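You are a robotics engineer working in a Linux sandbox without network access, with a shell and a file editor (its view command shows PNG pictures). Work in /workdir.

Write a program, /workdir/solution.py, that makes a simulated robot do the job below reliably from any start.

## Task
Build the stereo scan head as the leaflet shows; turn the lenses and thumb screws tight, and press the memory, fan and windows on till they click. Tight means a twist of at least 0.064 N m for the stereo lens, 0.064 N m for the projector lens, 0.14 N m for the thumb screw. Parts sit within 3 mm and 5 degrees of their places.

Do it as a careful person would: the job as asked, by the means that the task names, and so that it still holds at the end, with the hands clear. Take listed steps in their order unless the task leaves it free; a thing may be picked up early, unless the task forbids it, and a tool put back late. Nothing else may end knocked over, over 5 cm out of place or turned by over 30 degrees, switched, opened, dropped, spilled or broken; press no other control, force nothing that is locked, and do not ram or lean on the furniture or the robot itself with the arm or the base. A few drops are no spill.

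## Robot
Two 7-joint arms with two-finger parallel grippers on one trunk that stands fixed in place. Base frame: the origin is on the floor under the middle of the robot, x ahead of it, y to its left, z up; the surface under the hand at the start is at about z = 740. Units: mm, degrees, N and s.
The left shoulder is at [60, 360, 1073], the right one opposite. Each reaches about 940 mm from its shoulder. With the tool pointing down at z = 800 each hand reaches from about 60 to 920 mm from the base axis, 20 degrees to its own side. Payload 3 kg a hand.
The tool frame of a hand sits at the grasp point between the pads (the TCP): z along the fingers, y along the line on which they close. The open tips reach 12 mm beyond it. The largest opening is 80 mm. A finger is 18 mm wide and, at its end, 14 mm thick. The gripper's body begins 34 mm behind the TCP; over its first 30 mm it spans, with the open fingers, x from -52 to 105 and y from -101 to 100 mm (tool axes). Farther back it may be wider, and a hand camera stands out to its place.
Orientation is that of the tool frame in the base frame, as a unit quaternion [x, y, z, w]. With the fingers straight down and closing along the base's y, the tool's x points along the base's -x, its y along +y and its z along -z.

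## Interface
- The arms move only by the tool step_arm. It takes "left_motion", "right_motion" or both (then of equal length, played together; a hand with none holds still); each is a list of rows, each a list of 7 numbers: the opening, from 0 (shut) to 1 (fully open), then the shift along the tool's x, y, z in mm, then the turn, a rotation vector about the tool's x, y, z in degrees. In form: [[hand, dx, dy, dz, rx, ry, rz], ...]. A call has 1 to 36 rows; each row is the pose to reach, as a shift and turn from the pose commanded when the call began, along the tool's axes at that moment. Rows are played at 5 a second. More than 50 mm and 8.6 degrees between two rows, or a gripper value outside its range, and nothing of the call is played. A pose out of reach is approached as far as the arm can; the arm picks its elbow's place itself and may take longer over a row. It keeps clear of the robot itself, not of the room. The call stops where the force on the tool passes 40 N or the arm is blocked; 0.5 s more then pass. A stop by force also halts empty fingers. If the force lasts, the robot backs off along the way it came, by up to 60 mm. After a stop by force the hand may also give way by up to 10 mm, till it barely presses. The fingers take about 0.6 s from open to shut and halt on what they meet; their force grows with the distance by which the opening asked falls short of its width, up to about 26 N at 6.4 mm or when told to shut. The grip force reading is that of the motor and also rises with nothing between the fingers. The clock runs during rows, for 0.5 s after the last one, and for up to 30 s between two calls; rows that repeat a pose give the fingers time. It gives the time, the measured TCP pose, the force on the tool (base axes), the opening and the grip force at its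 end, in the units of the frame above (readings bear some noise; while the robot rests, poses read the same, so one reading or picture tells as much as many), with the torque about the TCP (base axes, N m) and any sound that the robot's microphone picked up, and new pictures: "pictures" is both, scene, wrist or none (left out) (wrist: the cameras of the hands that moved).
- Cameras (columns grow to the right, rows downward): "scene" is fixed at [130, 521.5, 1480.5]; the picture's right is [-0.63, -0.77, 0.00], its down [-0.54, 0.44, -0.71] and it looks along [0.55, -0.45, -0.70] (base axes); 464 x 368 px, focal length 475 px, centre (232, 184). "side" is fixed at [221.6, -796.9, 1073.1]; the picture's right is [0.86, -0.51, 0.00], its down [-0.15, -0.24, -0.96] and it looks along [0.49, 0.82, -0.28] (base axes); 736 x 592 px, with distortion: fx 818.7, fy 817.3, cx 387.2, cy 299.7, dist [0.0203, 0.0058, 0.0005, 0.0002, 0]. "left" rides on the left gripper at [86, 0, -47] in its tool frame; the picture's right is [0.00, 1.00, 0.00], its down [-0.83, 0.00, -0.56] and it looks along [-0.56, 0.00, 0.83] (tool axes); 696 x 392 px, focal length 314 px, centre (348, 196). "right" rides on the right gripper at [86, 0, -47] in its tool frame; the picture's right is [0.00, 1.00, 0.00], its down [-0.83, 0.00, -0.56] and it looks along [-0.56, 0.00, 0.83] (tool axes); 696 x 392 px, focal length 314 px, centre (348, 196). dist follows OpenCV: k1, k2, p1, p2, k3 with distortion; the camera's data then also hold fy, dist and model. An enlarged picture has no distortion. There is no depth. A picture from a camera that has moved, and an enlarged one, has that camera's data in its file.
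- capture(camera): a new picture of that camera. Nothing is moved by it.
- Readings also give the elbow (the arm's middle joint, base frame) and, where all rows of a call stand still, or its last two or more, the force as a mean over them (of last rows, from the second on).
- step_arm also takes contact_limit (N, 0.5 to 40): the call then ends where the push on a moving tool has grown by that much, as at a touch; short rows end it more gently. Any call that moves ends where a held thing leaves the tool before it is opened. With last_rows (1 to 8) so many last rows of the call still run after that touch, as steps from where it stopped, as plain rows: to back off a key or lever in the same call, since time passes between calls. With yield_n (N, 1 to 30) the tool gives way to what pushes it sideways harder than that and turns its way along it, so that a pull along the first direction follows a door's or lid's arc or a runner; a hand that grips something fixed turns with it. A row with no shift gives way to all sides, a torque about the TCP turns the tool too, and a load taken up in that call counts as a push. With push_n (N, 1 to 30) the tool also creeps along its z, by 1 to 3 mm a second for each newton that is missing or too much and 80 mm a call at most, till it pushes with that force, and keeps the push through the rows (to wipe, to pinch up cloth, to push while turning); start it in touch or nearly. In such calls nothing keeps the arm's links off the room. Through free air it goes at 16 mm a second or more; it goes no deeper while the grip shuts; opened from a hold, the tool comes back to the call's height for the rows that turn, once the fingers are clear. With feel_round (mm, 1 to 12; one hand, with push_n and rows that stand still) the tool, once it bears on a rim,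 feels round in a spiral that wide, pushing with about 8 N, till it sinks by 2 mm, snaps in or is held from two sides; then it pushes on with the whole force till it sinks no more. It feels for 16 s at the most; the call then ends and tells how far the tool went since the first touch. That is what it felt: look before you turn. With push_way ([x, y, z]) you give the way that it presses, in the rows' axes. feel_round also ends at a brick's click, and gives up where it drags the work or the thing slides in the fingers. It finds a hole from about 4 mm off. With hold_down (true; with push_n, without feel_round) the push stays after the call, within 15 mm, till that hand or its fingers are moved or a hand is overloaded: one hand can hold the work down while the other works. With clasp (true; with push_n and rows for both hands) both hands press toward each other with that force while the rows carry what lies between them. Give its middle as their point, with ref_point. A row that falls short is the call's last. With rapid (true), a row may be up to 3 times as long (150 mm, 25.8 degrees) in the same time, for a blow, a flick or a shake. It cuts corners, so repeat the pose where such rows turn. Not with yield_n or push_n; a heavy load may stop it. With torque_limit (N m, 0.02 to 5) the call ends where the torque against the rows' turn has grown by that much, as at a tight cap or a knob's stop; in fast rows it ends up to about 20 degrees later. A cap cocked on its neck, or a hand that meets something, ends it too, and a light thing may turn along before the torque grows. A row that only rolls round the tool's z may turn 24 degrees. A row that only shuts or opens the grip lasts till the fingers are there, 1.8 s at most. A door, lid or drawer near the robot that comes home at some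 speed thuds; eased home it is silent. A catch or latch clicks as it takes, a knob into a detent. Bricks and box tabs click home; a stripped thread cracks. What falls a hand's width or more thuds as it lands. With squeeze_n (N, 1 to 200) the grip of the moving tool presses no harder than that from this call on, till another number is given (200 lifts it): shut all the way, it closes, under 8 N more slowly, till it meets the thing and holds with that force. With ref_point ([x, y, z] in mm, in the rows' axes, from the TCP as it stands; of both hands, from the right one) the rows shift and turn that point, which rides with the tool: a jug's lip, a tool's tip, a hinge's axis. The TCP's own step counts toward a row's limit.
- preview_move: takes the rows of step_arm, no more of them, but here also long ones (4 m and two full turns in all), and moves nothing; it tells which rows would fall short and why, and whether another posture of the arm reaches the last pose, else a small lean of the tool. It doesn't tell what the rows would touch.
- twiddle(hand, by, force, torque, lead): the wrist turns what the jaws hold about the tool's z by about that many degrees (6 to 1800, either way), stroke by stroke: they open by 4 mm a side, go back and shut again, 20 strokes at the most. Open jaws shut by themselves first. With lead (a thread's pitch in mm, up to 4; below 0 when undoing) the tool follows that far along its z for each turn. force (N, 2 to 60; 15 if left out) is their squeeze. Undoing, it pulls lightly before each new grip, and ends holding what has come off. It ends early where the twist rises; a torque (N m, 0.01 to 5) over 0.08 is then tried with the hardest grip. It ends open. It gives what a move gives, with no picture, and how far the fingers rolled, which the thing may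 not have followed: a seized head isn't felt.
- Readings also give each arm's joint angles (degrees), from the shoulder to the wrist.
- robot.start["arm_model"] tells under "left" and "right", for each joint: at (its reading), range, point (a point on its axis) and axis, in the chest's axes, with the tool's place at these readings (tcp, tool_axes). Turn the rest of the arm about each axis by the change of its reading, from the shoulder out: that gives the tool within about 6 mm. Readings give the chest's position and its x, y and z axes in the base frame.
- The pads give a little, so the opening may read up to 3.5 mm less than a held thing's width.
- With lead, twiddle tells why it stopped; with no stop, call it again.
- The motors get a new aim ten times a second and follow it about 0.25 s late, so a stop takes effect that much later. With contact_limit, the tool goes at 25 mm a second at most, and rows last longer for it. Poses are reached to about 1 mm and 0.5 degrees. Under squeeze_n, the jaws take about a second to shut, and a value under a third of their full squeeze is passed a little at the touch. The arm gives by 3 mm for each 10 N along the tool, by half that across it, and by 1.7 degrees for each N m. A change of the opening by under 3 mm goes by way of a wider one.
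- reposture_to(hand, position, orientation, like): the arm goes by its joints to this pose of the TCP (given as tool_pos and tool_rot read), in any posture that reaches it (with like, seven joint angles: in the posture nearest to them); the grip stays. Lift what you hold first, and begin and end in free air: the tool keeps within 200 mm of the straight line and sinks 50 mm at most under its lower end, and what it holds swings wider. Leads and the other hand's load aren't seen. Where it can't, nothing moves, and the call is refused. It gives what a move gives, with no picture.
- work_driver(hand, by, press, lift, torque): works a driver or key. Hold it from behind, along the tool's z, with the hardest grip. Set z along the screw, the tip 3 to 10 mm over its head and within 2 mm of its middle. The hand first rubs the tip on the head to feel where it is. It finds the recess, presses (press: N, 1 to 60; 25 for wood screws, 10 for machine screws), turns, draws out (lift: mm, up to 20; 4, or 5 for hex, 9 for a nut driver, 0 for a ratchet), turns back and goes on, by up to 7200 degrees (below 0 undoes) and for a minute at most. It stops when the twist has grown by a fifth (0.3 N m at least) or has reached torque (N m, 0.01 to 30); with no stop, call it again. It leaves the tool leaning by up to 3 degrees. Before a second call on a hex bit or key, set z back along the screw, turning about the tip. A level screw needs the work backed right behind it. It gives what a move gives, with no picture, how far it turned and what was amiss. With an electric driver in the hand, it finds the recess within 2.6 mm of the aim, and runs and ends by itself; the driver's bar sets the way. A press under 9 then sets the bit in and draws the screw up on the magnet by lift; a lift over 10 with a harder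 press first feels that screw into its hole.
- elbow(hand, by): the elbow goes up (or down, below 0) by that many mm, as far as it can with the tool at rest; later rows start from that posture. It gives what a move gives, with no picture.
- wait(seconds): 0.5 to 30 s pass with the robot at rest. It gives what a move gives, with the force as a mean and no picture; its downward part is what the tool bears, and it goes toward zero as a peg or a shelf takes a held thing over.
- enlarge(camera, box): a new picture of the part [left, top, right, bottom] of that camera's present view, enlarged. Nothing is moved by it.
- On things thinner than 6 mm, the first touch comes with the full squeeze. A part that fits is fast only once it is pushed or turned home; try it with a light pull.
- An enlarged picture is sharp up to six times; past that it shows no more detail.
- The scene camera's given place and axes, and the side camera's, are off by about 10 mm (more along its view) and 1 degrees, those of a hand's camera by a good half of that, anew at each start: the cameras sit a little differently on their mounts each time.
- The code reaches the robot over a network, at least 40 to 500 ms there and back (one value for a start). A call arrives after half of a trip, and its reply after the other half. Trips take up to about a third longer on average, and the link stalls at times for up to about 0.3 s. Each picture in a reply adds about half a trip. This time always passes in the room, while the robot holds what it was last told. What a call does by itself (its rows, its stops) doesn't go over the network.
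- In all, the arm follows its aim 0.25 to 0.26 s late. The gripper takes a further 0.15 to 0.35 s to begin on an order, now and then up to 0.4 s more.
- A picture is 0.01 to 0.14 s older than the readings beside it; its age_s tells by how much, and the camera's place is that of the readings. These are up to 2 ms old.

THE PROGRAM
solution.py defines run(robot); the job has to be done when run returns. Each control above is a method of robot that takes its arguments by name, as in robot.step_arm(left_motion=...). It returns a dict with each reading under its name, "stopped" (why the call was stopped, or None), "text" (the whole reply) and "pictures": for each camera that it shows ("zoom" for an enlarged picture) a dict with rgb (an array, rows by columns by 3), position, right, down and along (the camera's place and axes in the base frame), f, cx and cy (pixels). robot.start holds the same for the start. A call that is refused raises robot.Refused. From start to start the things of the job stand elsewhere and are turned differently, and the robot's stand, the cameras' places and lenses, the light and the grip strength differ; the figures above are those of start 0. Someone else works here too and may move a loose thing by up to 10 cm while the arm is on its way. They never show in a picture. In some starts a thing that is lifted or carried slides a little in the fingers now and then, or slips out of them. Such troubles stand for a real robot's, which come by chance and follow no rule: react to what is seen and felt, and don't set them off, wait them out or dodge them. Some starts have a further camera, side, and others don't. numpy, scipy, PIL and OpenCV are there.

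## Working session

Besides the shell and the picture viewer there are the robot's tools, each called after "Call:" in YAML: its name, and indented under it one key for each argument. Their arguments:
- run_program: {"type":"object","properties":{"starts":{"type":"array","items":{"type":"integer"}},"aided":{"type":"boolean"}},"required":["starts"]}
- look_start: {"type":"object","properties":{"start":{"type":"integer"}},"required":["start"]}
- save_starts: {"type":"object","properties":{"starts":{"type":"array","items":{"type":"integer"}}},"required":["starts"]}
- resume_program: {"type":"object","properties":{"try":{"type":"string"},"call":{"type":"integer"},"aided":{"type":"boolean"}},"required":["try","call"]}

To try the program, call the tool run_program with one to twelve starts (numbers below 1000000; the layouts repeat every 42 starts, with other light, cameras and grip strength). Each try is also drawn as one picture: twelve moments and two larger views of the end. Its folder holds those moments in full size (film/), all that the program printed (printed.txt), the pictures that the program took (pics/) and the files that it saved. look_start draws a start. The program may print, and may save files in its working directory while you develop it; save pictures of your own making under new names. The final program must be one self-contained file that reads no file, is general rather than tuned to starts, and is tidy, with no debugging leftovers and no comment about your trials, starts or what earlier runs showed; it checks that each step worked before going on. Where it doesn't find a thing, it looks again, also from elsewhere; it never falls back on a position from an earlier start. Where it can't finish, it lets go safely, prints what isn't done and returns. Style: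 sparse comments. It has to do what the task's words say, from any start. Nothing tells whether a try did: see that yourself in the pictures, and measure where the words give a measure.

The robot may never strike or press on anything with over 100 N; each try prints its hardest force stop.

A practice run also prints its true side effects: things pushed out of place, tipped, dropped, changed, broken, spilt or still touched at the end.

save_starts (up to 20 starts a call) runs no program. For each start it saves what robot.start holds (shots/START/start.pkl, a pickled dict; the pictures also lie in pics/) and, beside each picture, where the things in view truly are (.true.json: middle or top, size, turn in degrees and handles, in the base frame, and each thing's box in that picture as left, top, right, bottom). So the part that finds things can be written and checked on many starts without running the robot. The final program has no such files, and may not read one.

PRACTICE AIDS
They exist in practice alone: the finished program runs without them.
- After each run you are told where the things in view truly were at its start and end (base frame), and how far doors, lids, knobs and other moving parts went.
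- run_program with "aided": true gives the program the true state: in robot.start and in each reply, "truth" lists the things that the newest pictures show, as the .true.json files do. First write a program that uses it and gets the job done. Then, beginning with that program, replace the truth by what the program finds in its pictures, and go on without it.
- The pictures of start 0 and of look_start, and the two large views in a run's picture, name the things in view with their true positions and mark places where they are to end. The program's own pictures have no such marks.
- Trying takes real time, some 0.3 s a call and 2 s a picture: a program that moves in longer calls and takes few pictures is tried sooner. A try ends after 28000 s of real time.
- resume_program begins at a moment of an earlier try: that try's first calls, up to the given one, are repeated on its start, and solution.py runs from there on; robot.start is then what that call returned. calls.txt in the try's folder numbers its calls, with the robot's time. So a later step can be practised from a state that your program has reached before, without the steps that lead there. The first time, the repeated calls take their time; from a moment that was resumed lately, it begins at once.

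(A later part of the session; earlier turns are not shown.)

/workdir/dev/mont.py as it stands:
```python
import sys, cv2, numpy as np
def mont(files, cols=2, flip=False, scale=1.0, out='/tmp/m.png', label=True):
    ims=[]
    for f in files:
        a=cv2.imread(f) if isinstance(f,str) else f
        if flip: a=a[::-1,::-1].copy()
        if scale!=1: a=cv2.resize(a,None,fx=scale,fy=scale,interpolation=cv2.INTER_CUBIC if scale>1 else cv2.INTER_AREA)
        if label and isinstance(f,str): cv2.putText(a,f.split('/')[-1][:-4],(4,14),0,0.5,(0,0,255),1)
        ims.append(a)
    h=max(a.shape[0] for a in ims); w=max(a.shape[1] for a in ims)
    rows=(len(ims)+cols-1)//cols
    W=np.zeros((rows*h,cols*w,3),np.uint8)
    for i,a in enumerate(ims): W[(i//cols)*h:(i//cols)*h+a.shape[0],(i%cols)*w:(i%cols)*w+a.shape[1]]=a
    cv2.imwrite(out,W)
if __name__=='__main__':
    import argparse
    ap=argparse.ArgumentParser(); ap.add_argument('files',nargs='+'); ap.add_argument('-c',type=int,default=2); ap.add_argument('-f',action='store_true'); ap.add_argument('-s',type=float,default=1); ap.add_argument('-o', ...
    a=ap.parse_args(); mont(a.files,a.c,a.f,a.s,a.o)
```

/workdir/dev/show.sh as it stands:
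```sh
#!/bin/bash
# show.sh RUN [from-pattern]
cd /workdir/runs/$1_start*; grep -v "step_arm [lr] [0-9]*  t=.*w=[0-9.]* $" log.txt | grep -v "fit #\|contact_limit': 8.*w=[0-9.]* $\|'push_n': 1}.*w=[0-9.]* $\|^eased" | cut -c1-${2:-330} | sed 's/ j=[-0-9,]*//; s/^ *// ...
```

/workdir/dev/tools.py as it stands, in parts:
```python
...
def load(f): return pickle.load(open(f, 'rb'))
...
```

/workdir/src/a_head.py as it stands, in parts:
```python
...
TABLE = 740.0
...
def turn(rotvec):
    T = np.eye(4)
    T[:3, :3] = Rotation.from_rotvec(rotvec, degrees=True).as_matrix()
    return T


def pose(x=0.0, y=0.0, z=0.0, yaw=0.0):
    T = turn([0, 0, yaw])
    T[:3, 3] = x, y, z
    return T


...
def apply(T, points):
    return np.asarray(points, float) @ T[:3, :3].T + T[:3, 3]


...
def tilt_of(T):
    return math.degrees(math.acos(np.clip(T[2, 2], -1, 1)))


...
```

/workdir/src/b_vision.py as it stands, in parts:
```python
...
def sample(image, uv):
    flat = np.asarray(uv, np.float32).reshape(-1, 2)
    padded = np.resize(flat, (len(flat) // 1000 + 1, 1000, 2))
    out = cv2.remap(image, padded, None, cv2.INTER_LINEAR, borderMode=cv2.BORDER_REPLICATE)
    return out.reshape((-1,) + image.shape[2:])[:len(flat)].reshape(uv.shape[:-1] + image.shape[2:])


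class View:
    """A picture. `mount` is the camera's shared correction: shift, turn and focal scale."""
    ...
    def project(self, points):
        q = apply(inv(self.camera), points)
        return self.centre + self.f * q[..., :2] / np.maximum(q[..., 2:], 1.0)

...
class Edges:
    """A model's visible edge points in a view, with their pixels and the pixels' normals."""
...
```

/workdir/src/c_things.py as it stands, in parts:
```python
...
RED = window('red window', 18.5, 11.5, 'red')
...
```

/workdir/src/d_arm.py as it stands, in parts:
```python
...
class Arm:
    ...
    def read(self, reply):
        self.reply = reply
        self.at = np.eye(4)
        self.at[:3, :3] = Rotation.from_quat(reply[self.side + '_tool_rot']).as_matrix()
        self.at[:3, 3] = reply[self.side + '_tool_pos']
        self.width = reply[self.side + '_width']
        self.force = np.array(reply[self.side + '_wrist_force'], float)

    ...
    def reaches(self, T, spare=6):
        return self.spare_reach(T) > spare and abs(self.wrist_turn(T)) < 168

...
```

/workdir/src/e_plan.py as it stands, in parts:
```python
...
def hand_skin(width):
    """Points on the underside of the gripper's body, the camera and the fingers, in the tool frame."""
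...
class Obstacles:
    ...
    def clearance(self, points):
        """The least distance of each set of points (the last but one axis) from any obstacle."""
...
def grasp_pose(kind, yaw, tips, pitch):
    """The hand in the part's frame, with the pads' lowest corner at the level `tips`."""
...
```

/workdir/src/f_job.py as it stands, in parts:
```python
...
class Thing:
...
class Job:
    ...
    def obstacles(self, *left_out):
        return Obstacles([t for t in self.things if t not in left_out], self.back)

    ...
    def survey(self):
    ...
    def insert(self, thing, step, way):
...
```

```bash
cd /workdir && dev/show.sh 023 260 | head -60
```

```text
stretch right 3.08 58.00 [64.55 0. 70.99] (array([ 0., 35., 0.]), 0.0)
gripped 58.10 [-0.3 0.7 0.4]
lifted 58.10 [-0.2 -0.2 -2.7] [-0.2, 0.03, 0.0] [-0.06, -0.47, -3.06]
spot [777.48 -53.67 740. ]
in hand [-0.58 -0.29 2.2 ] [-0.15 -0.89 -0.06]
#338 r 8 {'push_n': 3} t=871 p=[ 768.1 -116.8 809.9] F=[ 0.1 -0.8 1.7] w=58.1 
cover right 0.29 [ 0. -0. 71.] (array([0., 0., 0.]), 180.0) 7
in hand [0.34 0.37 1.44] [ 0.27 0.37 -0.15]
#351 r 11 {'contact_limit': 6} t=901 p=[694.9 24.5 841.1] F=[ 0.9 -0.1 -3.9] w=58.0 
above [-0.39 0.13 30.84]
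#354 r 20 {'push_n': 4, 'yield_n': 1.5} t=909 p=[695.8 22.1 826.8] F=[ 0.4 -0.1 2. ] w=58.0 
touch [ 0.89 0.59 17.24] [ 0.4 -0.1 2. ]
left [ 1.11 1.03 17.24] [ 0.35 0.35 -0.64]
== checkpoint cover call 358
left screw left 10.78 [ 1.87 -1.87 31.42] (array([10.61, 10.61, 0. ]), 135.0) 3.50
in hand [ 3.22 -2.43 1.16] [-2.89 -0.21 -0.01]
#369 l 7 {'contact_limit': 6} t=945 p=[715.6 195.8 867.3] F=[-0.3 0.2 -0.1] w=20.1 
above [-0.22 -0.07 75.9 ]
#372 l 24 {'push_n': 4, 'yield_n': 1.5} t=954 p=[715.7 195.6 861. ] F=[-1.1 -0.5 3. ] w=20.1 
touch [-0.42 -0.41 70.6 ] [-1.1 -0.5 3. ]
left [ 0.16 0.18 70.7 ] [ 0.1 -0.04 -0.09]
== checkpoint left screw call 376
right screw left 12.28 [-0. -1.65 30.88] (array([10., -0., 0.]), 89.99999999999999) 7
in hand [ 0.38 -4.44 1.71] [-3.17 0.54 -0.03]
#386 l 7 {'contact_limit': 6} t=984 p=[ 676.9 -144.8 864.5] F=[-0.3 0.1 -0.1] w=20.9 
above [-0.64 -0.08 76.29]
#398 l 24 {'push_n': 4, 'yield_n': 1.5} t=1007 p=[ 675.1 -145.5 851.9] F=[-1.1 1.5 3.2] w=20.9 
touch [-0.61 0.38 64.7 ] [-1.1 1.5 3.2]
left [-0.04 -0.39 64.7 ] [ 0.14 -0.01 -0.07]
== checkpoint right screw call 402
left red window left 7.22 [-0. -0. 18.] (array([ 0., -0., 0.]), 29.999999999999996) 7
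in hand [0.68 0.01 0.23] [-0.11 -0.57 0. ]
#414 l 7 {'contact_limit': 6} t=1040 p=[711.4 147. 853.1] F=[-0.2 -0.5 -0.3] w=35.0 
above [ 0.11 0.24 76.68]
#415 l 13 {'push_n': 4, 'yield_n': 1.5} t=1043 p=[712. 146.7 844. ] F=[ 0.5 -0.4 3.9] w=35.0 heard: thud
touch [ 0.24 0.91 67.58] [ 0.5 -0.4 3.9]
#416 l 6 {'push_n': 8} t=1045 p=[712.2 146.6 843.8] F=[-0.9 0.1 7.3] w=35.0 
pressed [ 0.26 1.13 67.38] [-0.9 0.1 7.3]
#417 l 6 {'push_n': 14} t=1047 p=[712. 146.6 842.9] F=[-3.3 1.9 12.4] w=35.0 heard: snap
pressed [ 0.34 0.94 66.48] [-3.3 1.9 12.4]
left [ 1.02 0.9 66.58] [0.43 0.24 0.19]
== checkpoint left red window call 421
white window left 8.96 [-0. -0. 18.] (array([ 0., -0., 0.]), 45.00000000000001) 7
in hand [-0.41 -0.47 0.02] [ 0.27 -0.01 -0. ]
#434 l 6 {'contact_limit': 6} t=1082 p=[694.7 5.1 850.7] F=[-0.3 -0.4 0.6] w=40.1 
above [ 0.07 -0.29 76.36]
#438 l 13 {'push_n': 4, 'yield_n': 1.5} t=1090 p=[693. 5.3 846.1] F=[0.5 0.1 4.6] w=40.1 
touch [ 0.3 -0.01 71.07] [0.5 0.1 4.6]
#439 l 6 {'push_n': 8} t=1092 p=[693.4 4.6 843.3] F=[-1.8 -1. 8.6] w=40.1 
pressed [ 0.43 0.86 68.27] [-1.8 -1. 8.6]
#440 l 6 {'push_n': 14} t=1094 p=[693.2 4.3 842.3] F=[-0.3 -1.4 13.8] w=40.1 heard: snap
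pressed [ 0.81 0.94 67.27] [-0.3 -1.4 13.8]
left [ 0.77 0.98 67.27] [ 0.17 -0.22 -0.19]
== checkpoint white window call 444
green window left 9.57 [-0. -0. 18.] (array([ 0., -0., 0.]), 45.00000000000001) 7
in hand [0.53 0.26 0.09] [ 0.16 -0.27 -0. ]
#454 l 7 {'contact_limit': 6} t=1124 p=[687.4 -33.9 851.7] F=[ 0.2 -0.1 0. ] w=25.6 
above [ 0.41 -0.37 75.92]
#461 l 13 {'push_n': 4, 'yield_n': 1.5} t=1136 p=[688. -35.4 843.9] F=[0.1 0.7 3.2] w=25.6 
touch [ 0.55 0.61 68.72] [0.1 0.7 3.2]
```

```bash
cd /workdir/runs/023_start0; ls v*.jpg | tr '\n' ' '; grep "fit #" log.txt | cut -c7-130
```

```text
v331.jpg v336.jpg v344.jpg v350.jpg v358.jpg v361.jpg v368.jpg v376.jpg v378.jpg v385.jpg v402.jpg v404.jpg v413.jpg v421.jpg v423.jpg v433.jpg v444.jpg v446.jpg v453.jpg v467.jpg fit #331 ['COVER'] moved [ 0.38 -0.82  0.  ] [ 0.   -0.    0.83] support 0.83 0.44
fit #336 ['COVER'] moved [-0.58 -0.29  2.2 ] [-0.15 -0.89 -0.06] support 0.77 0.30
fit #344 ['COVER'] moved [-0.89  0.25  0.  ] [-0.   -0.    0.01] support 0.72 0.37
fit #350 ['COVER'] moved [0.34 0.37 1.44] [ 0.27  0.37 -0.15] support 0.84 0.31
fit #358 ['COVER'] moved [-0.19  0.39 -0.  ] [ 0.   -0.   -0.11] support 0.81 0.37
fit #361 ['SCREW'] moved [ 0.4  -0.03  0.  ] [0. 0. 0.] support 0.79 1.00
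fit #368 ['SCREW'] moved [ 3.22 -2.43  1.16] [-2.89 -0.21 -0.01] support 0.82 0.49
fit #368 ['COVER'] moved [-1.29 -0.83 -0.  ] [ 0.    0.   -0.05] support 0.61 0.54
fit #376 ['SCREW'] moved [ 0.25 -0.04 -0.  ] [ 0. -0.  0.] support 0.29 1.00
fit #378 ['SCREW'] moved [0.34 0.53 0.  ] [ 0.  0. -0.] support 0.66 1.00
fit #385 ['SCREW'] moved [ 0.38 -4.44  1.71] [-3.17  0.54 -0.03] support 0.80 0.45
fit #385 ['COVER'] moved [-0.13  1.65 -0.  ] [-0.    0.   -0.64] support 0.89 0.25
fit #402 ['SCREW'] moved [ 0.49 -0.83  0.  ] [ 0. -0. -0.] support 0.84 1.00
fit #404 ['RED'] moved [-0.3  -0.43 -0.  ] [ 0. -0. -0.] support 0.95 1.00
fit #413 ['RED'] moved [0.68 0.01 0.23] [-0.11 -0.57  0.  ] support 0.87 0.80
fit #413 ['COVER'] moved [ 0.37  0.56 -0.  ] [-0.    0.    0.24] support 0.73 0.21
fit #421 ['RED'] moved [0.6  0.49 0.  ] [ 0. -0. -0.] support 0.93 0.78
fit #423 ['WHITE'] moved [-0.15  0.4   0.  ] [ 0. -0.  0.] support 0.96 1.00
fit #433 ['WHITE'] moved [-0.41 -0.47  0.02] [ 0.27 -0.01 -0.  ] support 0.77 0.85
fit #433 ['COVER'] moved [-0.25 -0.11  0.  ] [ 0.   -0.   -0.25] support 0.86 0.29
fit #444 ['WHITE'] moved [-0.2   0.16  0.  ] [ 0. -0. -0.] support 0.96 0.79
fit #446 ['GREEN'] moved [ 0.41  0.36 -0.  ] [-0.  0.  0.] support 0.92 1.00
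fit #453 ['GREEN'] moved [0.53 0.26 0.09] [ 0.16 -0.27 -0.  ] support 0.86 0.75
fit #453 ['COVER'] moved [ 0.29  0.29 -0.  ] [-0.    0.   -0.16] support 0.82 0.21
fit #467 ['GREEN'] moved [0.09 0.15 0.  ] [ 0. -0.  0.] support 0.95 0.76
```

```bash
cd /workdir/runs/023_start0; python3 ../../dev/mont.py v361.jpg v368.jpg v376.jpg v385.jpg v402.jpg v433.jpg -c 2 -s 0.85; grep -n "#36[2-7]\|#37[2-5]" log.txt | cut -c1-170 | sed 's/ j=[-0-9,]*//'; grep "#46[2-6]" log.txt | cut -c1-170| sed 's/ j=[-0-9,]*//'
```

```text
47:   #362 step_arm l 10 {'contact_limit': 8} t=929 p=[877.6 317.8 773.7] F=[ 0.1  0.2 -0.5] w=29.1 
48:   #363 step_arm l 4  t=931 p=[877.1 318.2 776.1] F=[ 0.   0.5 -0.4] w=29.1 
49:   #364 step_arm l 4  t=932 p=[877.1 317.7 777.1] F=[0.  0.6 0.2] w=29.1 
50:   #365 step_arm l 3  t=934 p=[877.1 317.6 777.1] F=[-0.3  0.1  0.1] w=20.1 
51:   #366 step_arm l 7  t=936 p=[876.8 318.  802.1] F=[0.4 0.9 0.5] w=20.1 
52:   #367 step_arm l 22  t=942 p=[717.5 190.4 900.3] F=[0.6 0.5 0. ] w=20.1 
60:   #372 step_arm l 24 {'push_n': 4, 'yield_n': 1.5} t=954 p=[715.7 195.6 861. ] F=[-1.1 -0.5  3. ] w=20.1 
62:   #373 step_arm l 5 {'push_n': 1} t=955 p=[715.2 195.1 861.1] F=[-0.1 -0.4 -0.2] w=20.1 
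64:   #374 step_arm l 3  t=957 p=[715.4 195.1 860.2] F=[-0.3 -0.2 -0.7] w=27.3 
65:   #375 step_arm l 7  t=959 p=[715.8 194.4 904.6] F=[ 0.1  1.3 -0.7] w=27.3 
   #462 step_arm l 6 {'push_n': 8} t=1138 p=[688.2 -35.5 843.8] F=[-0.6  0.9  7.8] w=25.6 
   #463 step_arm l 6 {'push_n': 14} t=1140 p=[688.3 -35.3 842.6] F=[-2.9  3.5 14.1] w=25.6 heard: snap
   #464 step_arm l 5 {'push_n': 1} t=1142 p=[687.9 -35.1 842.7] F=[ 2.7 -1.6  0.8] w=25.5 
   #465 step_arm l 3  t=1144 p=[687.9 -35.1 842.3] F=[0.  0.  0.5] w=33.2 
   #466 step_arm l 7  t=1146 p=[687.3 -34.7 885.5] F=[ 0.2 -0.1  0.5] w=33.2 
```

View /tmp/m.png

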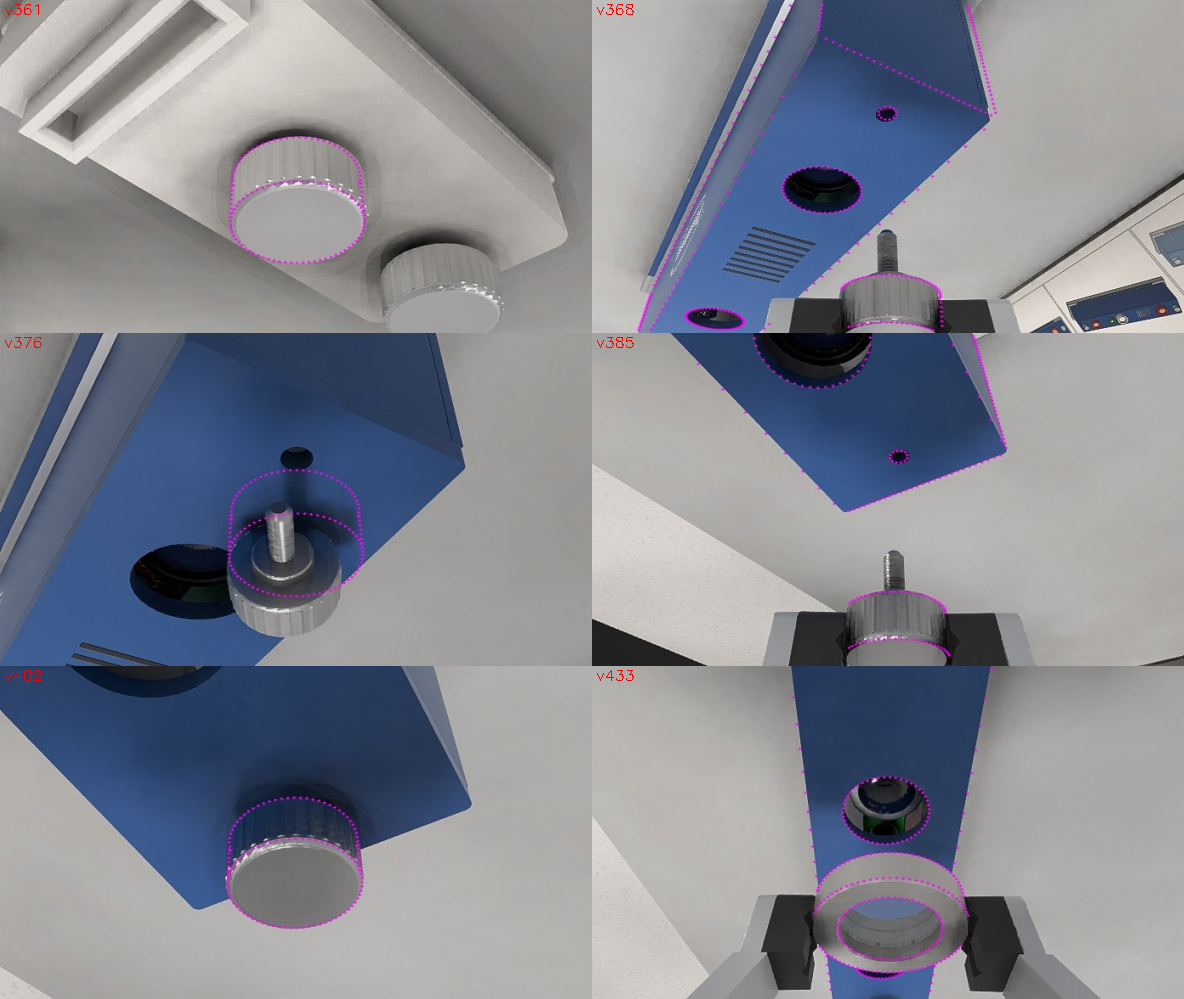

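```bash
cd /workdir/runs/023_start0; python3 - <<'E'
import pickle,cv2,numpy as np,sys
sys.path.insert(0,'../../dev')
from mont import mont
def im(n): return pickle.load(open('v%03d.pkl'%n,'rb'))[0]['rgb'][:,:,::-1]
g=lambda a:(255*(a/255.)**0.5).astype(np.uint8)
a=g(im(385))[240:392,180:520]; b=g(im(433))[230:392,150:540]; c=g(im(344))[270:392,110:290]; d=g(im(376))[130:380,200:450]
mont([cv2.resize(a,None,fx=2,fy=2,interpolation=2),cv2.resize(b,None,fx=1.8,fy=1.8,interpolation=2),cv2.resize(c,None,fx=3,fy=3,interpolation=2),cv2.resize(d,None,fx=1.5,fy=1.5,interpolation=2)],2)
E
```

```text
(no output)
```

View /tmp/m.png

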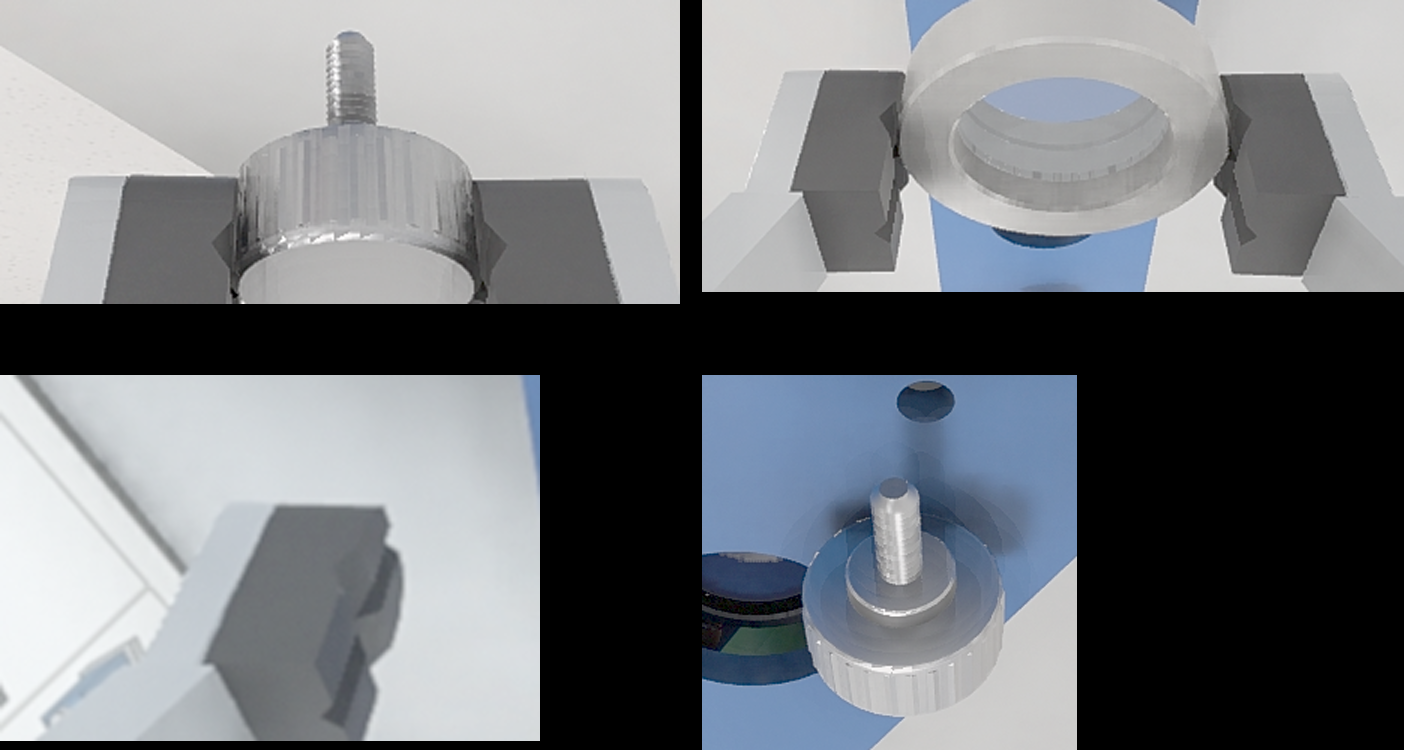

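```bash
cd /workdir
cat > dev/offline.py <<'E'
import glob, json, pickle, types, sys
exec(''.join(open(f).read() for f in sorted(glob.glob('/workdir/src/*.py'))))
np.set_printoptions(precision=2, suppress=True, linewidth=200)
note = print
KINDS = {n: x for n, x in list(globals().items()) if isinstance(x, Kind)}
def load_job(path, start=0):
    S = pickle.load(open(path, 'rb'))
    job = Job(types.SimpleNamespace(start=pickle.load(open('/workdir/shots/%d/start.pkl' % start, 'rb'))))
    for n, d in S['things']:
        t = Thing(KINDS[n], d['T']); vars(t).update(d); job.things.append(t)
    job.named = {k: job.things[i] for k, i in S['named'].items()}
    for a, d in zip(job.arms, S['arms']): vars(a).update(d)
    vars(job).update(S['other'])
    return job
def load_view(path):
    picture, mount, blockers, fits = pickle.load(open(path, 'rb'))
    v = View(picture, mount, blockers); v.fits = fits
    return v
def draw(v, items, scale=1):
    im = cv2.resize(v.rgb.astype(np.uint8)[:, :, ::-1], None, fx=scale, fy=scale, interpolation=cv2.INTER_CUBIC)
    for model, T in items:
        for p in Edges(model, T, v).uv:
            cv2.circle(im, tuple(int(x) for x in np.round(((p + 0.5) * scale - 0.5) * 16)), 14, (255, 0, 255), -1, cv2.LINE_AA, 4)
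    return im
sys.path.insert(0, '/workdir/dev')
from mont import mont
E
python3 - <<'E'
exec(open('/workdir/dev/offline.py').read())
job=load_job('/workdir/runs/023_start0/ck_467.pkl')
for t in job.things: print(t.kind.name, t.T[:3,3], round(tilt_of(t.T),1), end='; ')
red=[t for t in job.things if t.kind is RED and t not in job.named.values()][0]
goal=job.named['cover'].T@pose(125,0,68)
ob=job.obstacles(red)
print()
for arm in job.arms:
  for T in (red.T,goal):
    print(arm.side, [ (round(float(ob.clearance(apply(T@grasp_pose(RED,y,6,0),hand_skin(42)))),1), arm.reaches(T@grasp_pose(RED,y,6,0))) for y in range(0,360,60)])
E
```

```text
chassis [695.75  22.77 740.  ] 0.0; cover [696.45  23.62 757.25] 0.5; rack [874.08 283.84 740.  ] 0.0; memory module [701.97  62.04 766.18] 0.5; thumb screw [716.05 193.2  829.  ] 0.4; thumb screw [ 674.37 -145.62  820.89] 0.4; processor board [704.53  83.17 765.28] 0.2; heat sink [706.61  97.95 768.6 ] 0.3; fan [706.83  97.34 784.7 ] 0.2; red window [712.02 146.04 824.6 ] 0.9; red window [556.85 384.25 740.  ] 0.0; green window [688.11 -34.92 824.4 ] 0.5; white window [693.39   4.5  824.4 ] 0.3; pattern projector [694.08   3.96 756.3 ] 0.1; camera module [ 679.32 -102.11  756.2 ] 0.2; camera module [710.8 148.7 761.1] 0.1; texture camera [688.96 -34.37 756.  ] 0.1; drying cartridge [684.89 -66.61 756.2 ] 0.1; stripe slide [693.94   4.24 779.71] 0.3; stereo lens [709.82 148.78 787.99] 0.1; stereo lens [ 679.72 -103.08  786.3 ] 0.2; projector lens [693.89   2.8  782.7 ] 0.2; 
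left [(6.0, True), (6.0, True), (6.0, True), (6.0, True), (6.0, True), (6.0, True)]
left [(-0.0, True), (-0.1, True), (0.1, True), (-0.0, True), (-0.1, True), (0.1, True)]
right [(6.0, False), (6.0, False), (6.0, False), (6.0, False), (6.0, False), (6.0, False)]
right [(-0.0, False), (-0.1, True), (0.1, True), (-0.0, True), (-0.1, True), (0.1, True)]
```

```bash
cd /workdir && cat dev/t_find.py dev/t_plan.py dev/x_survey.py; python3 - <<'E'
exec(open('/workdir/dev/offline.py').read())
ims=[]
for k in (4,9):
    S=pickle.load(open('runs/008_start%d/survey.pkl'%k,'rb'))
    s=pickle.load(open('shots/%d/start.pkl'%k,'rb'))
    ims+=[s['pictures']['right']['rgb'][:,:,::-1],S[('left',6)][0]['rgb'][:,:,::-1],S[('right',6)][0]['rgb'][:,:,::-1]]
mont(ims,3,scale=0.62)
E
```

```text
from tools import *
import time
NAMES={'processor board':BOARD,'copper heat sink':SINK,'cooling fan':FAN,'memory module':MEMORY,'camera module':CAMERA,'pattern projector':PROJECTOR,'stripe slide':SLIDE,'texture camera':TEXTURE,'drying cartridge':CARTRIDGE,'stereo lens':LENS,'projector lens':BEAM_LENS,'scanner cover':COVER}
for s in map(int,sys.argv[1:]):
    V,truth=survey(s); cal=load(f'/workdir/dev/cal_s{s}.pkl')
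    for side in V: V[side][0].mount[:]=cal[s,side][0]
    for side,kinds in (('left',[BOARD,SINK,FAN,MEMORY,RED,GREEN,WHITE,COVER]),('right',[CAMERA,PROJECTOR,SLIDE,TEXTURE,CARTRIDGE,LENS,BEAM_LENS,COVER])):
        for kind in kinds:
            t0=time.time()
            fl=cal[s,side][1][2,3]+(18 if kind is MEMORY else 0)
            c=find(kind,[V[side][i] for i in (0,1,6)] if kind is not COVER else V[side],fl)
            tr=[t for t in truth if NAMES.get(t['name']) is kind]
            out=[]
            for sc,T in c[:4]:
                d=[(np.hypot(*(T[:2,3]-t['centre'][:2])),wrap(yaw_of(T)-t['yaw'],kind.period or 1)) for t in tr]
                d=min(d) if d else (99,0)
                out.append('%.2f'%sc+('[%.1f %.0f]'%d if d[0]<10 else '(%.0f,%.0f)'%tuple(T[:2,3])))
            print(s,side[0],kind.name,len(tr),' '.join(out),'%.1fs'%(time.time()-t0))
from tools import *
import time
class Th:
    def __init__(s,kind,T): s.kind,s.T=kind,T
NAMES={'scanner chassis':CHASSIS,'processor board':BOARD,'copper heat sink':SINK,'cooling fan':FAN,'memory module':MEMORY,'camera module':CAMERA,'pattern projector':PROJECTOR,'stripe slide':SLIDE,'texture camera':TEXTURE,'drying cartridge':CARTRIDGE,'stereo lens':LENS,'projector lens':BEAM_LENS,'scanner cover':COVER,'thumb screw':SCREW}
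class R: pass
for s in map(int,sys.argv[1:]):
    r=R(); r.start=load(f'/workdir/shots/{s}/start.pkl')
    tr={}
    for f in glob.glob(f'/workdir/shots/{s}/pics/*.true.json'):
        d=json.load(open(f))
        for t in (d if isinstance(d,list) else d['things']): tr[t['name'],tuple(t['centre'])]=t
    things=[Th(NAMES[t['name']],pose(*t['centre'][:2],t['foot_top_z'][0],t['yaw'])) for t in tr.values()]
    get=lambda k:[t for t in things if t.kind is k]
    if not get(MEMORY) or len(get(CAMERA))<2 or len(get(LENS))<2: print(s,'incomplete'); continue
    M=get(MEMORY)[0].T
    things=[t for t in things if t.kind is not SCREW]+[Th(RACK,M@pose(z=-18)),Th(SCREW,M@pose(-36,0,-13)),Th(SCREW,M@pose(-76,0,-13))]
    C=get(CHASSIS)[0].T
    arms=[Arm(r,'left'),Arm(r,'right')]
    out=[]
    t0=time.time()
    for kind,i,u,z in [(BOARD,0,-62,25),(SINK,0,-75,28.1),(MEMORY,0,-40,27),(FAN,0,-75,46),(PROJECTOR,0,18,16),(CAMERA,0,-125,16),(CAMERA,1,125,16),(SLIDE,0,18,40),(BEAM_LENS,0,18,40),(LENS,0,-125,44),(LENS,1,125,44),(CARTRIDGE,0,89,16),(TEXTURE,0,58,16),(COVER,0,0,16),(SCREW,0,-170,74),(SCREW,1,170,74)]:
        if len(get(kind))<=i: continue
        th=get(kind)[i]; goal=C@pose(u,0,z)
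        ob=Obstacles([t for t in things if t is not th],930)
        ps=[plan(a,kind,th.T,goal,ob,kind.period==0,sorted(range(-35,36,5),key=abs)) for a in arms]
        p=min(ps,key=lambda p:p.cost)
        out.append('%s:%s'%(kind.name[:5],'--' if p.grasp is None else '%s%.0f/p%.0f'%(p.arm.side[0],p.cost,180-tilt_of(p.grasp))))
        th.T=goal
    print(s,' '.join(out),'%.0fs'%(time.time()-t0))
import pickle
_init = View.__init__
def _keep(self, picture, mount, blockers=()):
    _init(self, picture, mount, blockers); self.picture = picture
View.__init__ = _keep

def run(robot):
    arms = [Arm(robot, 'left'), Arm(robot, 'right')]
    out = {'truth': robot.start.get('truth')}
    for a in arms:
        a.move(hand_pose((480, 430 * a.sign, 1030), 0))
    for a in arms:
        s = a.sign
        for i, (p, yaw, pitch) in enumerate([((540, 270 * s, 1000), 0, 0), ((690, 350 * s, 970), -90 * s, 0), ((690, 110 * s, 915), -90 * s, -10),
                              ((620, 70 * s, 915), 0, 15), ((690, 110 * s, 915), 75 * s, 0), ((680, 150 * s, 930), 75 * s, -28), ((740, 200 * s, 940), 0, 0)]):
            ok = a.move(hand_pose(p, yaw, pitch))
            if not ok: print(a.side, i, a.reply['text'][:200])
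            v = a.look()
            out[a.side, i] = (v.picture, a.at, a.width)
        a.move(hand_pose((480, 430 * a.sign, 1030), 0))
    pickle.dump(out, open('survey.pkl', 'wb'))
```

View /tmp/m.png

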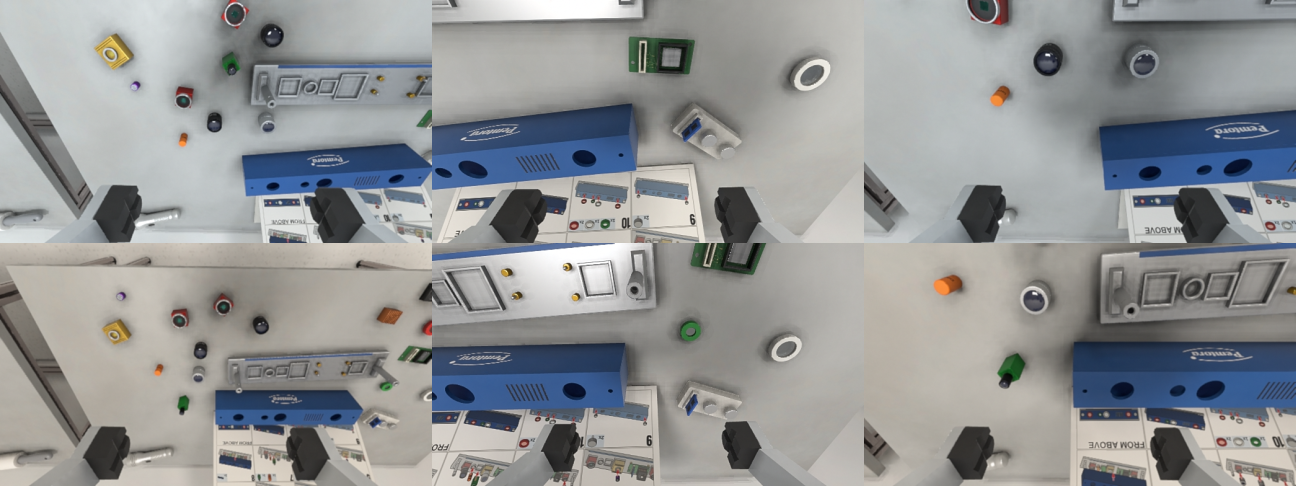

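```bash
cd /workdir && ls runs/002_start0/pics runs/003_start0/pics runs/004_start0/pics | grep -v json | tr '\n' ' '; grep -n "def survey" -A12 dev/tools.py; python3 - <<'E'
exec(open('/workdir/dev/offline.py').read())
ims=[]
for k in (0,9):
    S=pickle.load(open('runs/008_start%d/survey.pkl'%k,'rb'))
    ims+=[S[('left',3)][0]['rgb'][::-1,::-1,::-1],S[('right',3)][0]['rgb'][::-1,::-1,::-1]]
mont(ims,2,scale=0.8)
E
```

```text
runs/002_start0/pics: 000_left.png 000_right.png 000_scene.png 000_side.png 002_left.png 003_zoom.png 005_zoom.png 006_zoom.png 007_zoom.png 008_zoom.png 009_zoom.png 010_zoom.png 011_zoom.png 012_zoom.png  runs/003_start0/pics: 000_left.png 000_right.png 000_scene.png 000_side.png 002_left.png 004_zoom.png 005_zoom.png 006_zoom.png 007_zoom.png 008_zoom.png 009_zoom.png 010_zoom.png 011_zoom.png 012_zoom.png 013_zoom.png 014_zoom.png 015_zoom.png 016_left.png 018_zoom.png 019_zoom.png  runs/004_start0/pics: 000_left.png 000_right.png 000_scene.png 000_side.png 002_left.png 004_zoom.png 005_left.png 006_zoom.png 007_left.png 008_zoom.png 009_left.png 010_zoom.png 011_left.png 013_zoom.png 014_left.png 015_zoom.png 016_left.png 018_zoom.png 019_left.png 020_zoom.png 021_left.png 022_zoom.png 024_left.png 025_zoom.png 026_left.png 028_zoom.png 029_left.png 030_zoom.png 031_left.png 033_zoom.png 034_left.png 035_zoom.png 036_left.png 038_zoom.png 039_left.png 040_zoom.png 041_left.png 043_zoom.png 044_left.png 045_zoom.png 046_left.png 048_zoom.png 049_left.png 050_zoom.png 051_left.png 053_zoom.png 054_left.png 055_zoom.png 056_left.png 058_zoom.png 059_left.png 060_zoom.png 063_right.png 064_zoom.png 065_right.png 067_zoom.png 068_right.png 069_zoom.png 070_right.png 072_zoom.png 073_right.png 074_zoom.png 075_right.png 077_zoom.png 078_right.png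 079_zoom.png 080_right.png 081_zoom.png 083_right.png 084_zoom.png 085_right.png 087_zoom.png 088_right.png 089_zoom.png 090_right.png 092_zoom.png 093_right.png 094_zoom.png 095_right.png 096_zoom.png 098_right.png 099_zoom.png 100_right.png 101_zoom.png 102_right.png 104_zoom.png 105_right.png 106_zoom.png 68:def survey(s, run='008'):
69-    S = load(f'/workdir/runs/{run}_start{s}/survey.pkl'); out = {}
70-    for side in ('left', 'right'):
71-        mount = np.zeros(7)
72-        out[side] = [View(S[side, i][0], mount, [(S[side, i][1], finger_solids(S[side, i][2]))]) for i in range(7)]
73-    return out, S['truth']
```

View /tmp/m.png

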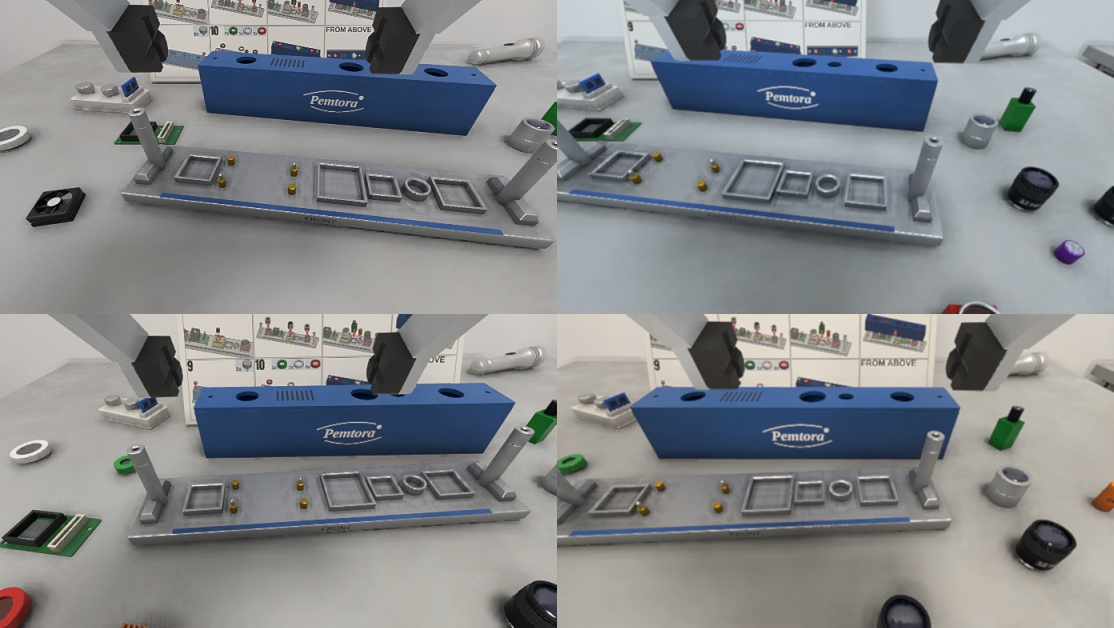

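```bash
cd /workdir && cat runs/002_start0/pics/002_left.json; echo; cat runs/003_start0/pics/002_left.json; echo; python3 - <<'E'
exec(open('/workdir/dev/offline.py').read())
a=cv2.imread('runs/002_start0/pics/002_left.png')
b=cv2.imread('runs/003_start0/pics/002_left.png')
mont([a,b],2)
E
```

```text
{"position": [682.6, 13.3, 1010.6], "right": [0.1407, 0.9901, -0.0005], "down": [0.5063, -0.0716, 0.8594], "along": [0.8508, -0.1212, -0.5113], "f": 314.2, "cx": 348.0, "cy": 196.0, "age_s": 0.119}
{"position": [683.0, 12.6, 1011.0], "right": [0.137, 0.9906, 0.003], "down": [0.5072, -0.0728, 0.8587], "along": [0.8509, -0.116, -0.5124], "f": 314.2, "cx": 348.0, "cy": 196.0, "age_s": 0.105}
```

View /tmp/m.png

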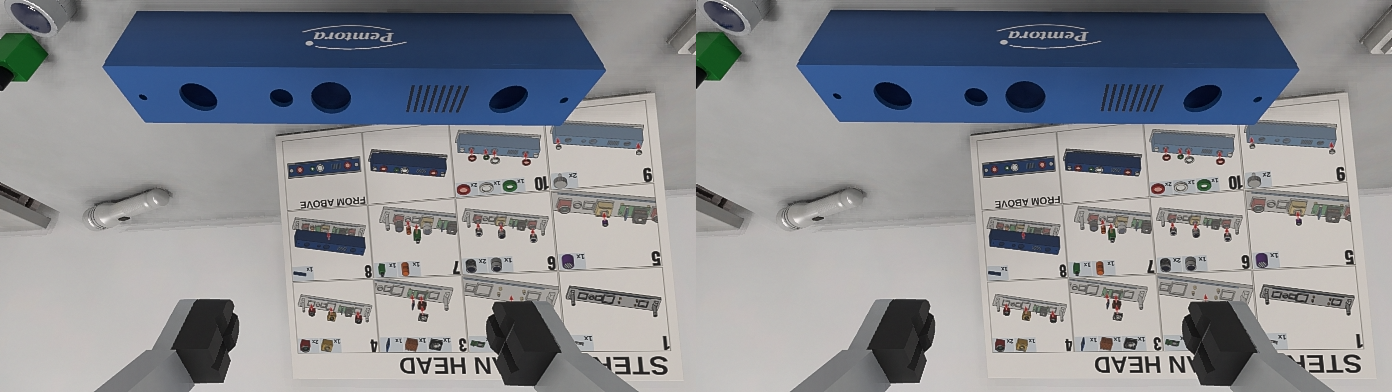

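```bash
cd /workdir && python3 - <<'E'
exec(open('/workdir/dev/offline.py').read())
from scipy.optimize import least_squares
pic=json.load(open('runs/002_start0/pics/002_left.json')); pic['rgb']=cv2.imread('runs/002_start0/pics/002_left.png')[:,:,::-1]
mount=pickle.load(open('dev/cal_s0.pkl','rb'))[0,'left'][0]
v=View(pic,mount)
uv=np.array([(276,134),(650,93),(292,379),(693,379)],float)
def frame(p): return pose(p[0],p[1],TABLE,p[2])@turn([90-p[3],0,0])
def pts(p): return apply(frame(p),[(p[4]/2,0,0),(-p[4]/2,0,0),(p[4]/2,p[5],0),(-p[4]/2,p[5],0)])
r=least_squares(lambda p:(v.project(pts(p))-uv).ravel(),[950,100,-90,28,410,300]); print(r.x,r.fun)
g=np.stack(np.meshgrid(np.arange(-230,230,0.5),np.arange(370,-20,-0.5),[0.]),-1)[:,:,0]
im=sample(v.rgb,v.project(apply(frame(r.x),g))).astype(np.uint8)[:,:,::-1].copy()
for x in range(-200,201,50): cv2.putText(im,'|%d'%x,(int((x+230)*2)-2,775),0,0.4,(0,0,255))
for y in range(0,360,50): cv2.putText(im,'_%d'%y,(0,int((370-y)*2)-1),0,0.4,(0,0,255))
cv2.imwrite('/tmp/m.png',im)
gray=im.mean(2)
from scipy.signal import find_peaks
col=np.median(gray[150:640],axis=0); row=np.median(gray[:,100:800],axis=1)
print(find_peaks(-col,prominence=10)[0]/2-230, 370-find_peaks(-row,prominence=10)[0]/2)
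E
```

```text
[965.05  86.08 -88.71  26.81 423.59 300.01] [ 1.44  0.81  0.39 -0.81 -1.26 -1.04 -0.45  1.  ]
[-109.   -99.   -88.5  -76.5  -63.   -57.5  -47.5  -38.5  -23.5    1.5   50.    67.5  103.5  204. ] [292.  285.  278.  271.  258.5 220.  185.  128.5  97.   51.5   8.5]
```

View /tmp/m.png

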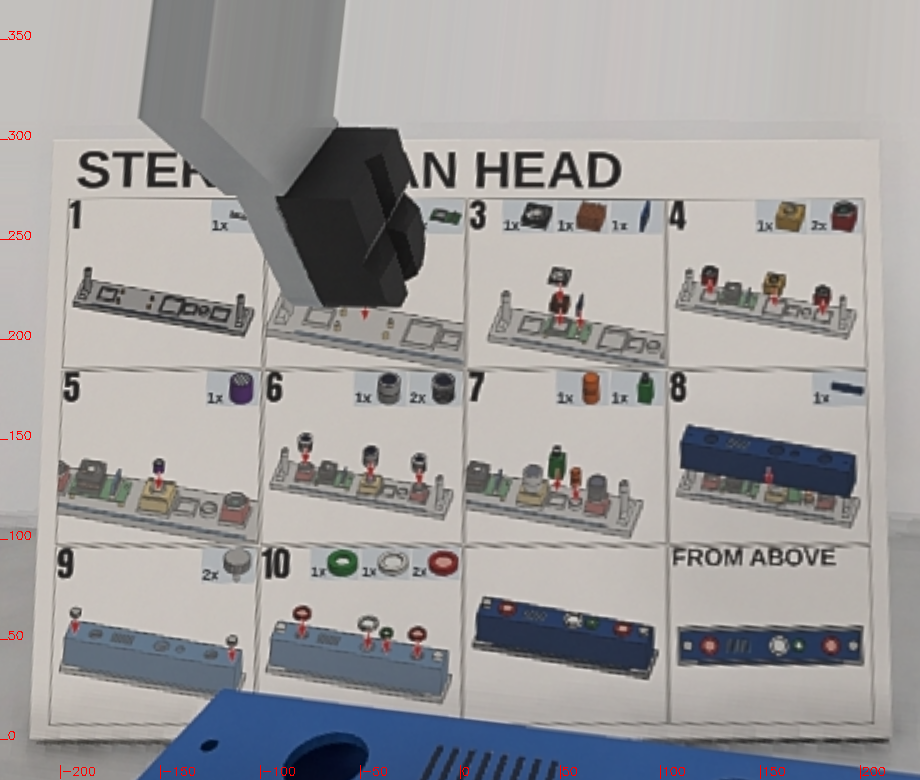

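```bash
cd /workdir && python3 - <<'E'
exec(open('/workdir/dev/offline.py').read())
from scipy.optimize import least_squares
pic=json.load(open('runs/002_start0/pics/002_left.json')); pic['rgb']=cv2.imread('runs/002_start0/pics/002_left.png')[:,:,::-1]
mount=pickle.load(open('dev/cal_s0.pkl','rb'))[0,'left'][0]
v=View(pic,mount)
def frame(p): return pose(p[0],p[1],TABLE,p[2])@turn([90-p[3],0,0])
F=frame([965.05,86.08,-88.71,26.81])
px=lambda a,b:v.project(apply(F,[a/2-230,370-b/2,0]))
grid={(0,3):(68,199),(2,3):(466,198),(3,3):(666,198),(4,3):(865,199),(0,2):(62,367),(1,2):(263,368),(2,2):(465,369),(3,2):(666,369),(4,2):(868,370),(0,1):(55,545),(1,1):(259,545),(2,1):(463,545),(3,1):(668,546),(4,1):(871,546),(0,0):(48,723),(3,0):(669,723),(4,0):(875,723)}
cor={(-1,0):(29,740),(1,0):(891,739),(-1,1):(54,140),(1,1):(879,140)}
def res(p):
    a=[(((i-2)*p[6],p[8]+j*p[7],0),px(*q)) for (i,j),q in grid.items()]+[((i*p[4]/2,j*p[5],0),px(*q)) for (i,j),q in cor.items()]
    return (v.project(apply(frame(p),[x for x,_ in a]))-[y for _,y in a]).ravel()
r=least_squares(res,[965,86,-88,27,420,297,101,87,8]); print(r.x,np.abs(r.fun).max())
E
```

```text
[965.33  85.6  -88.71  29.88 431.34 308.66 103.56  89.87   7.78] 1.0625712693811806
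```

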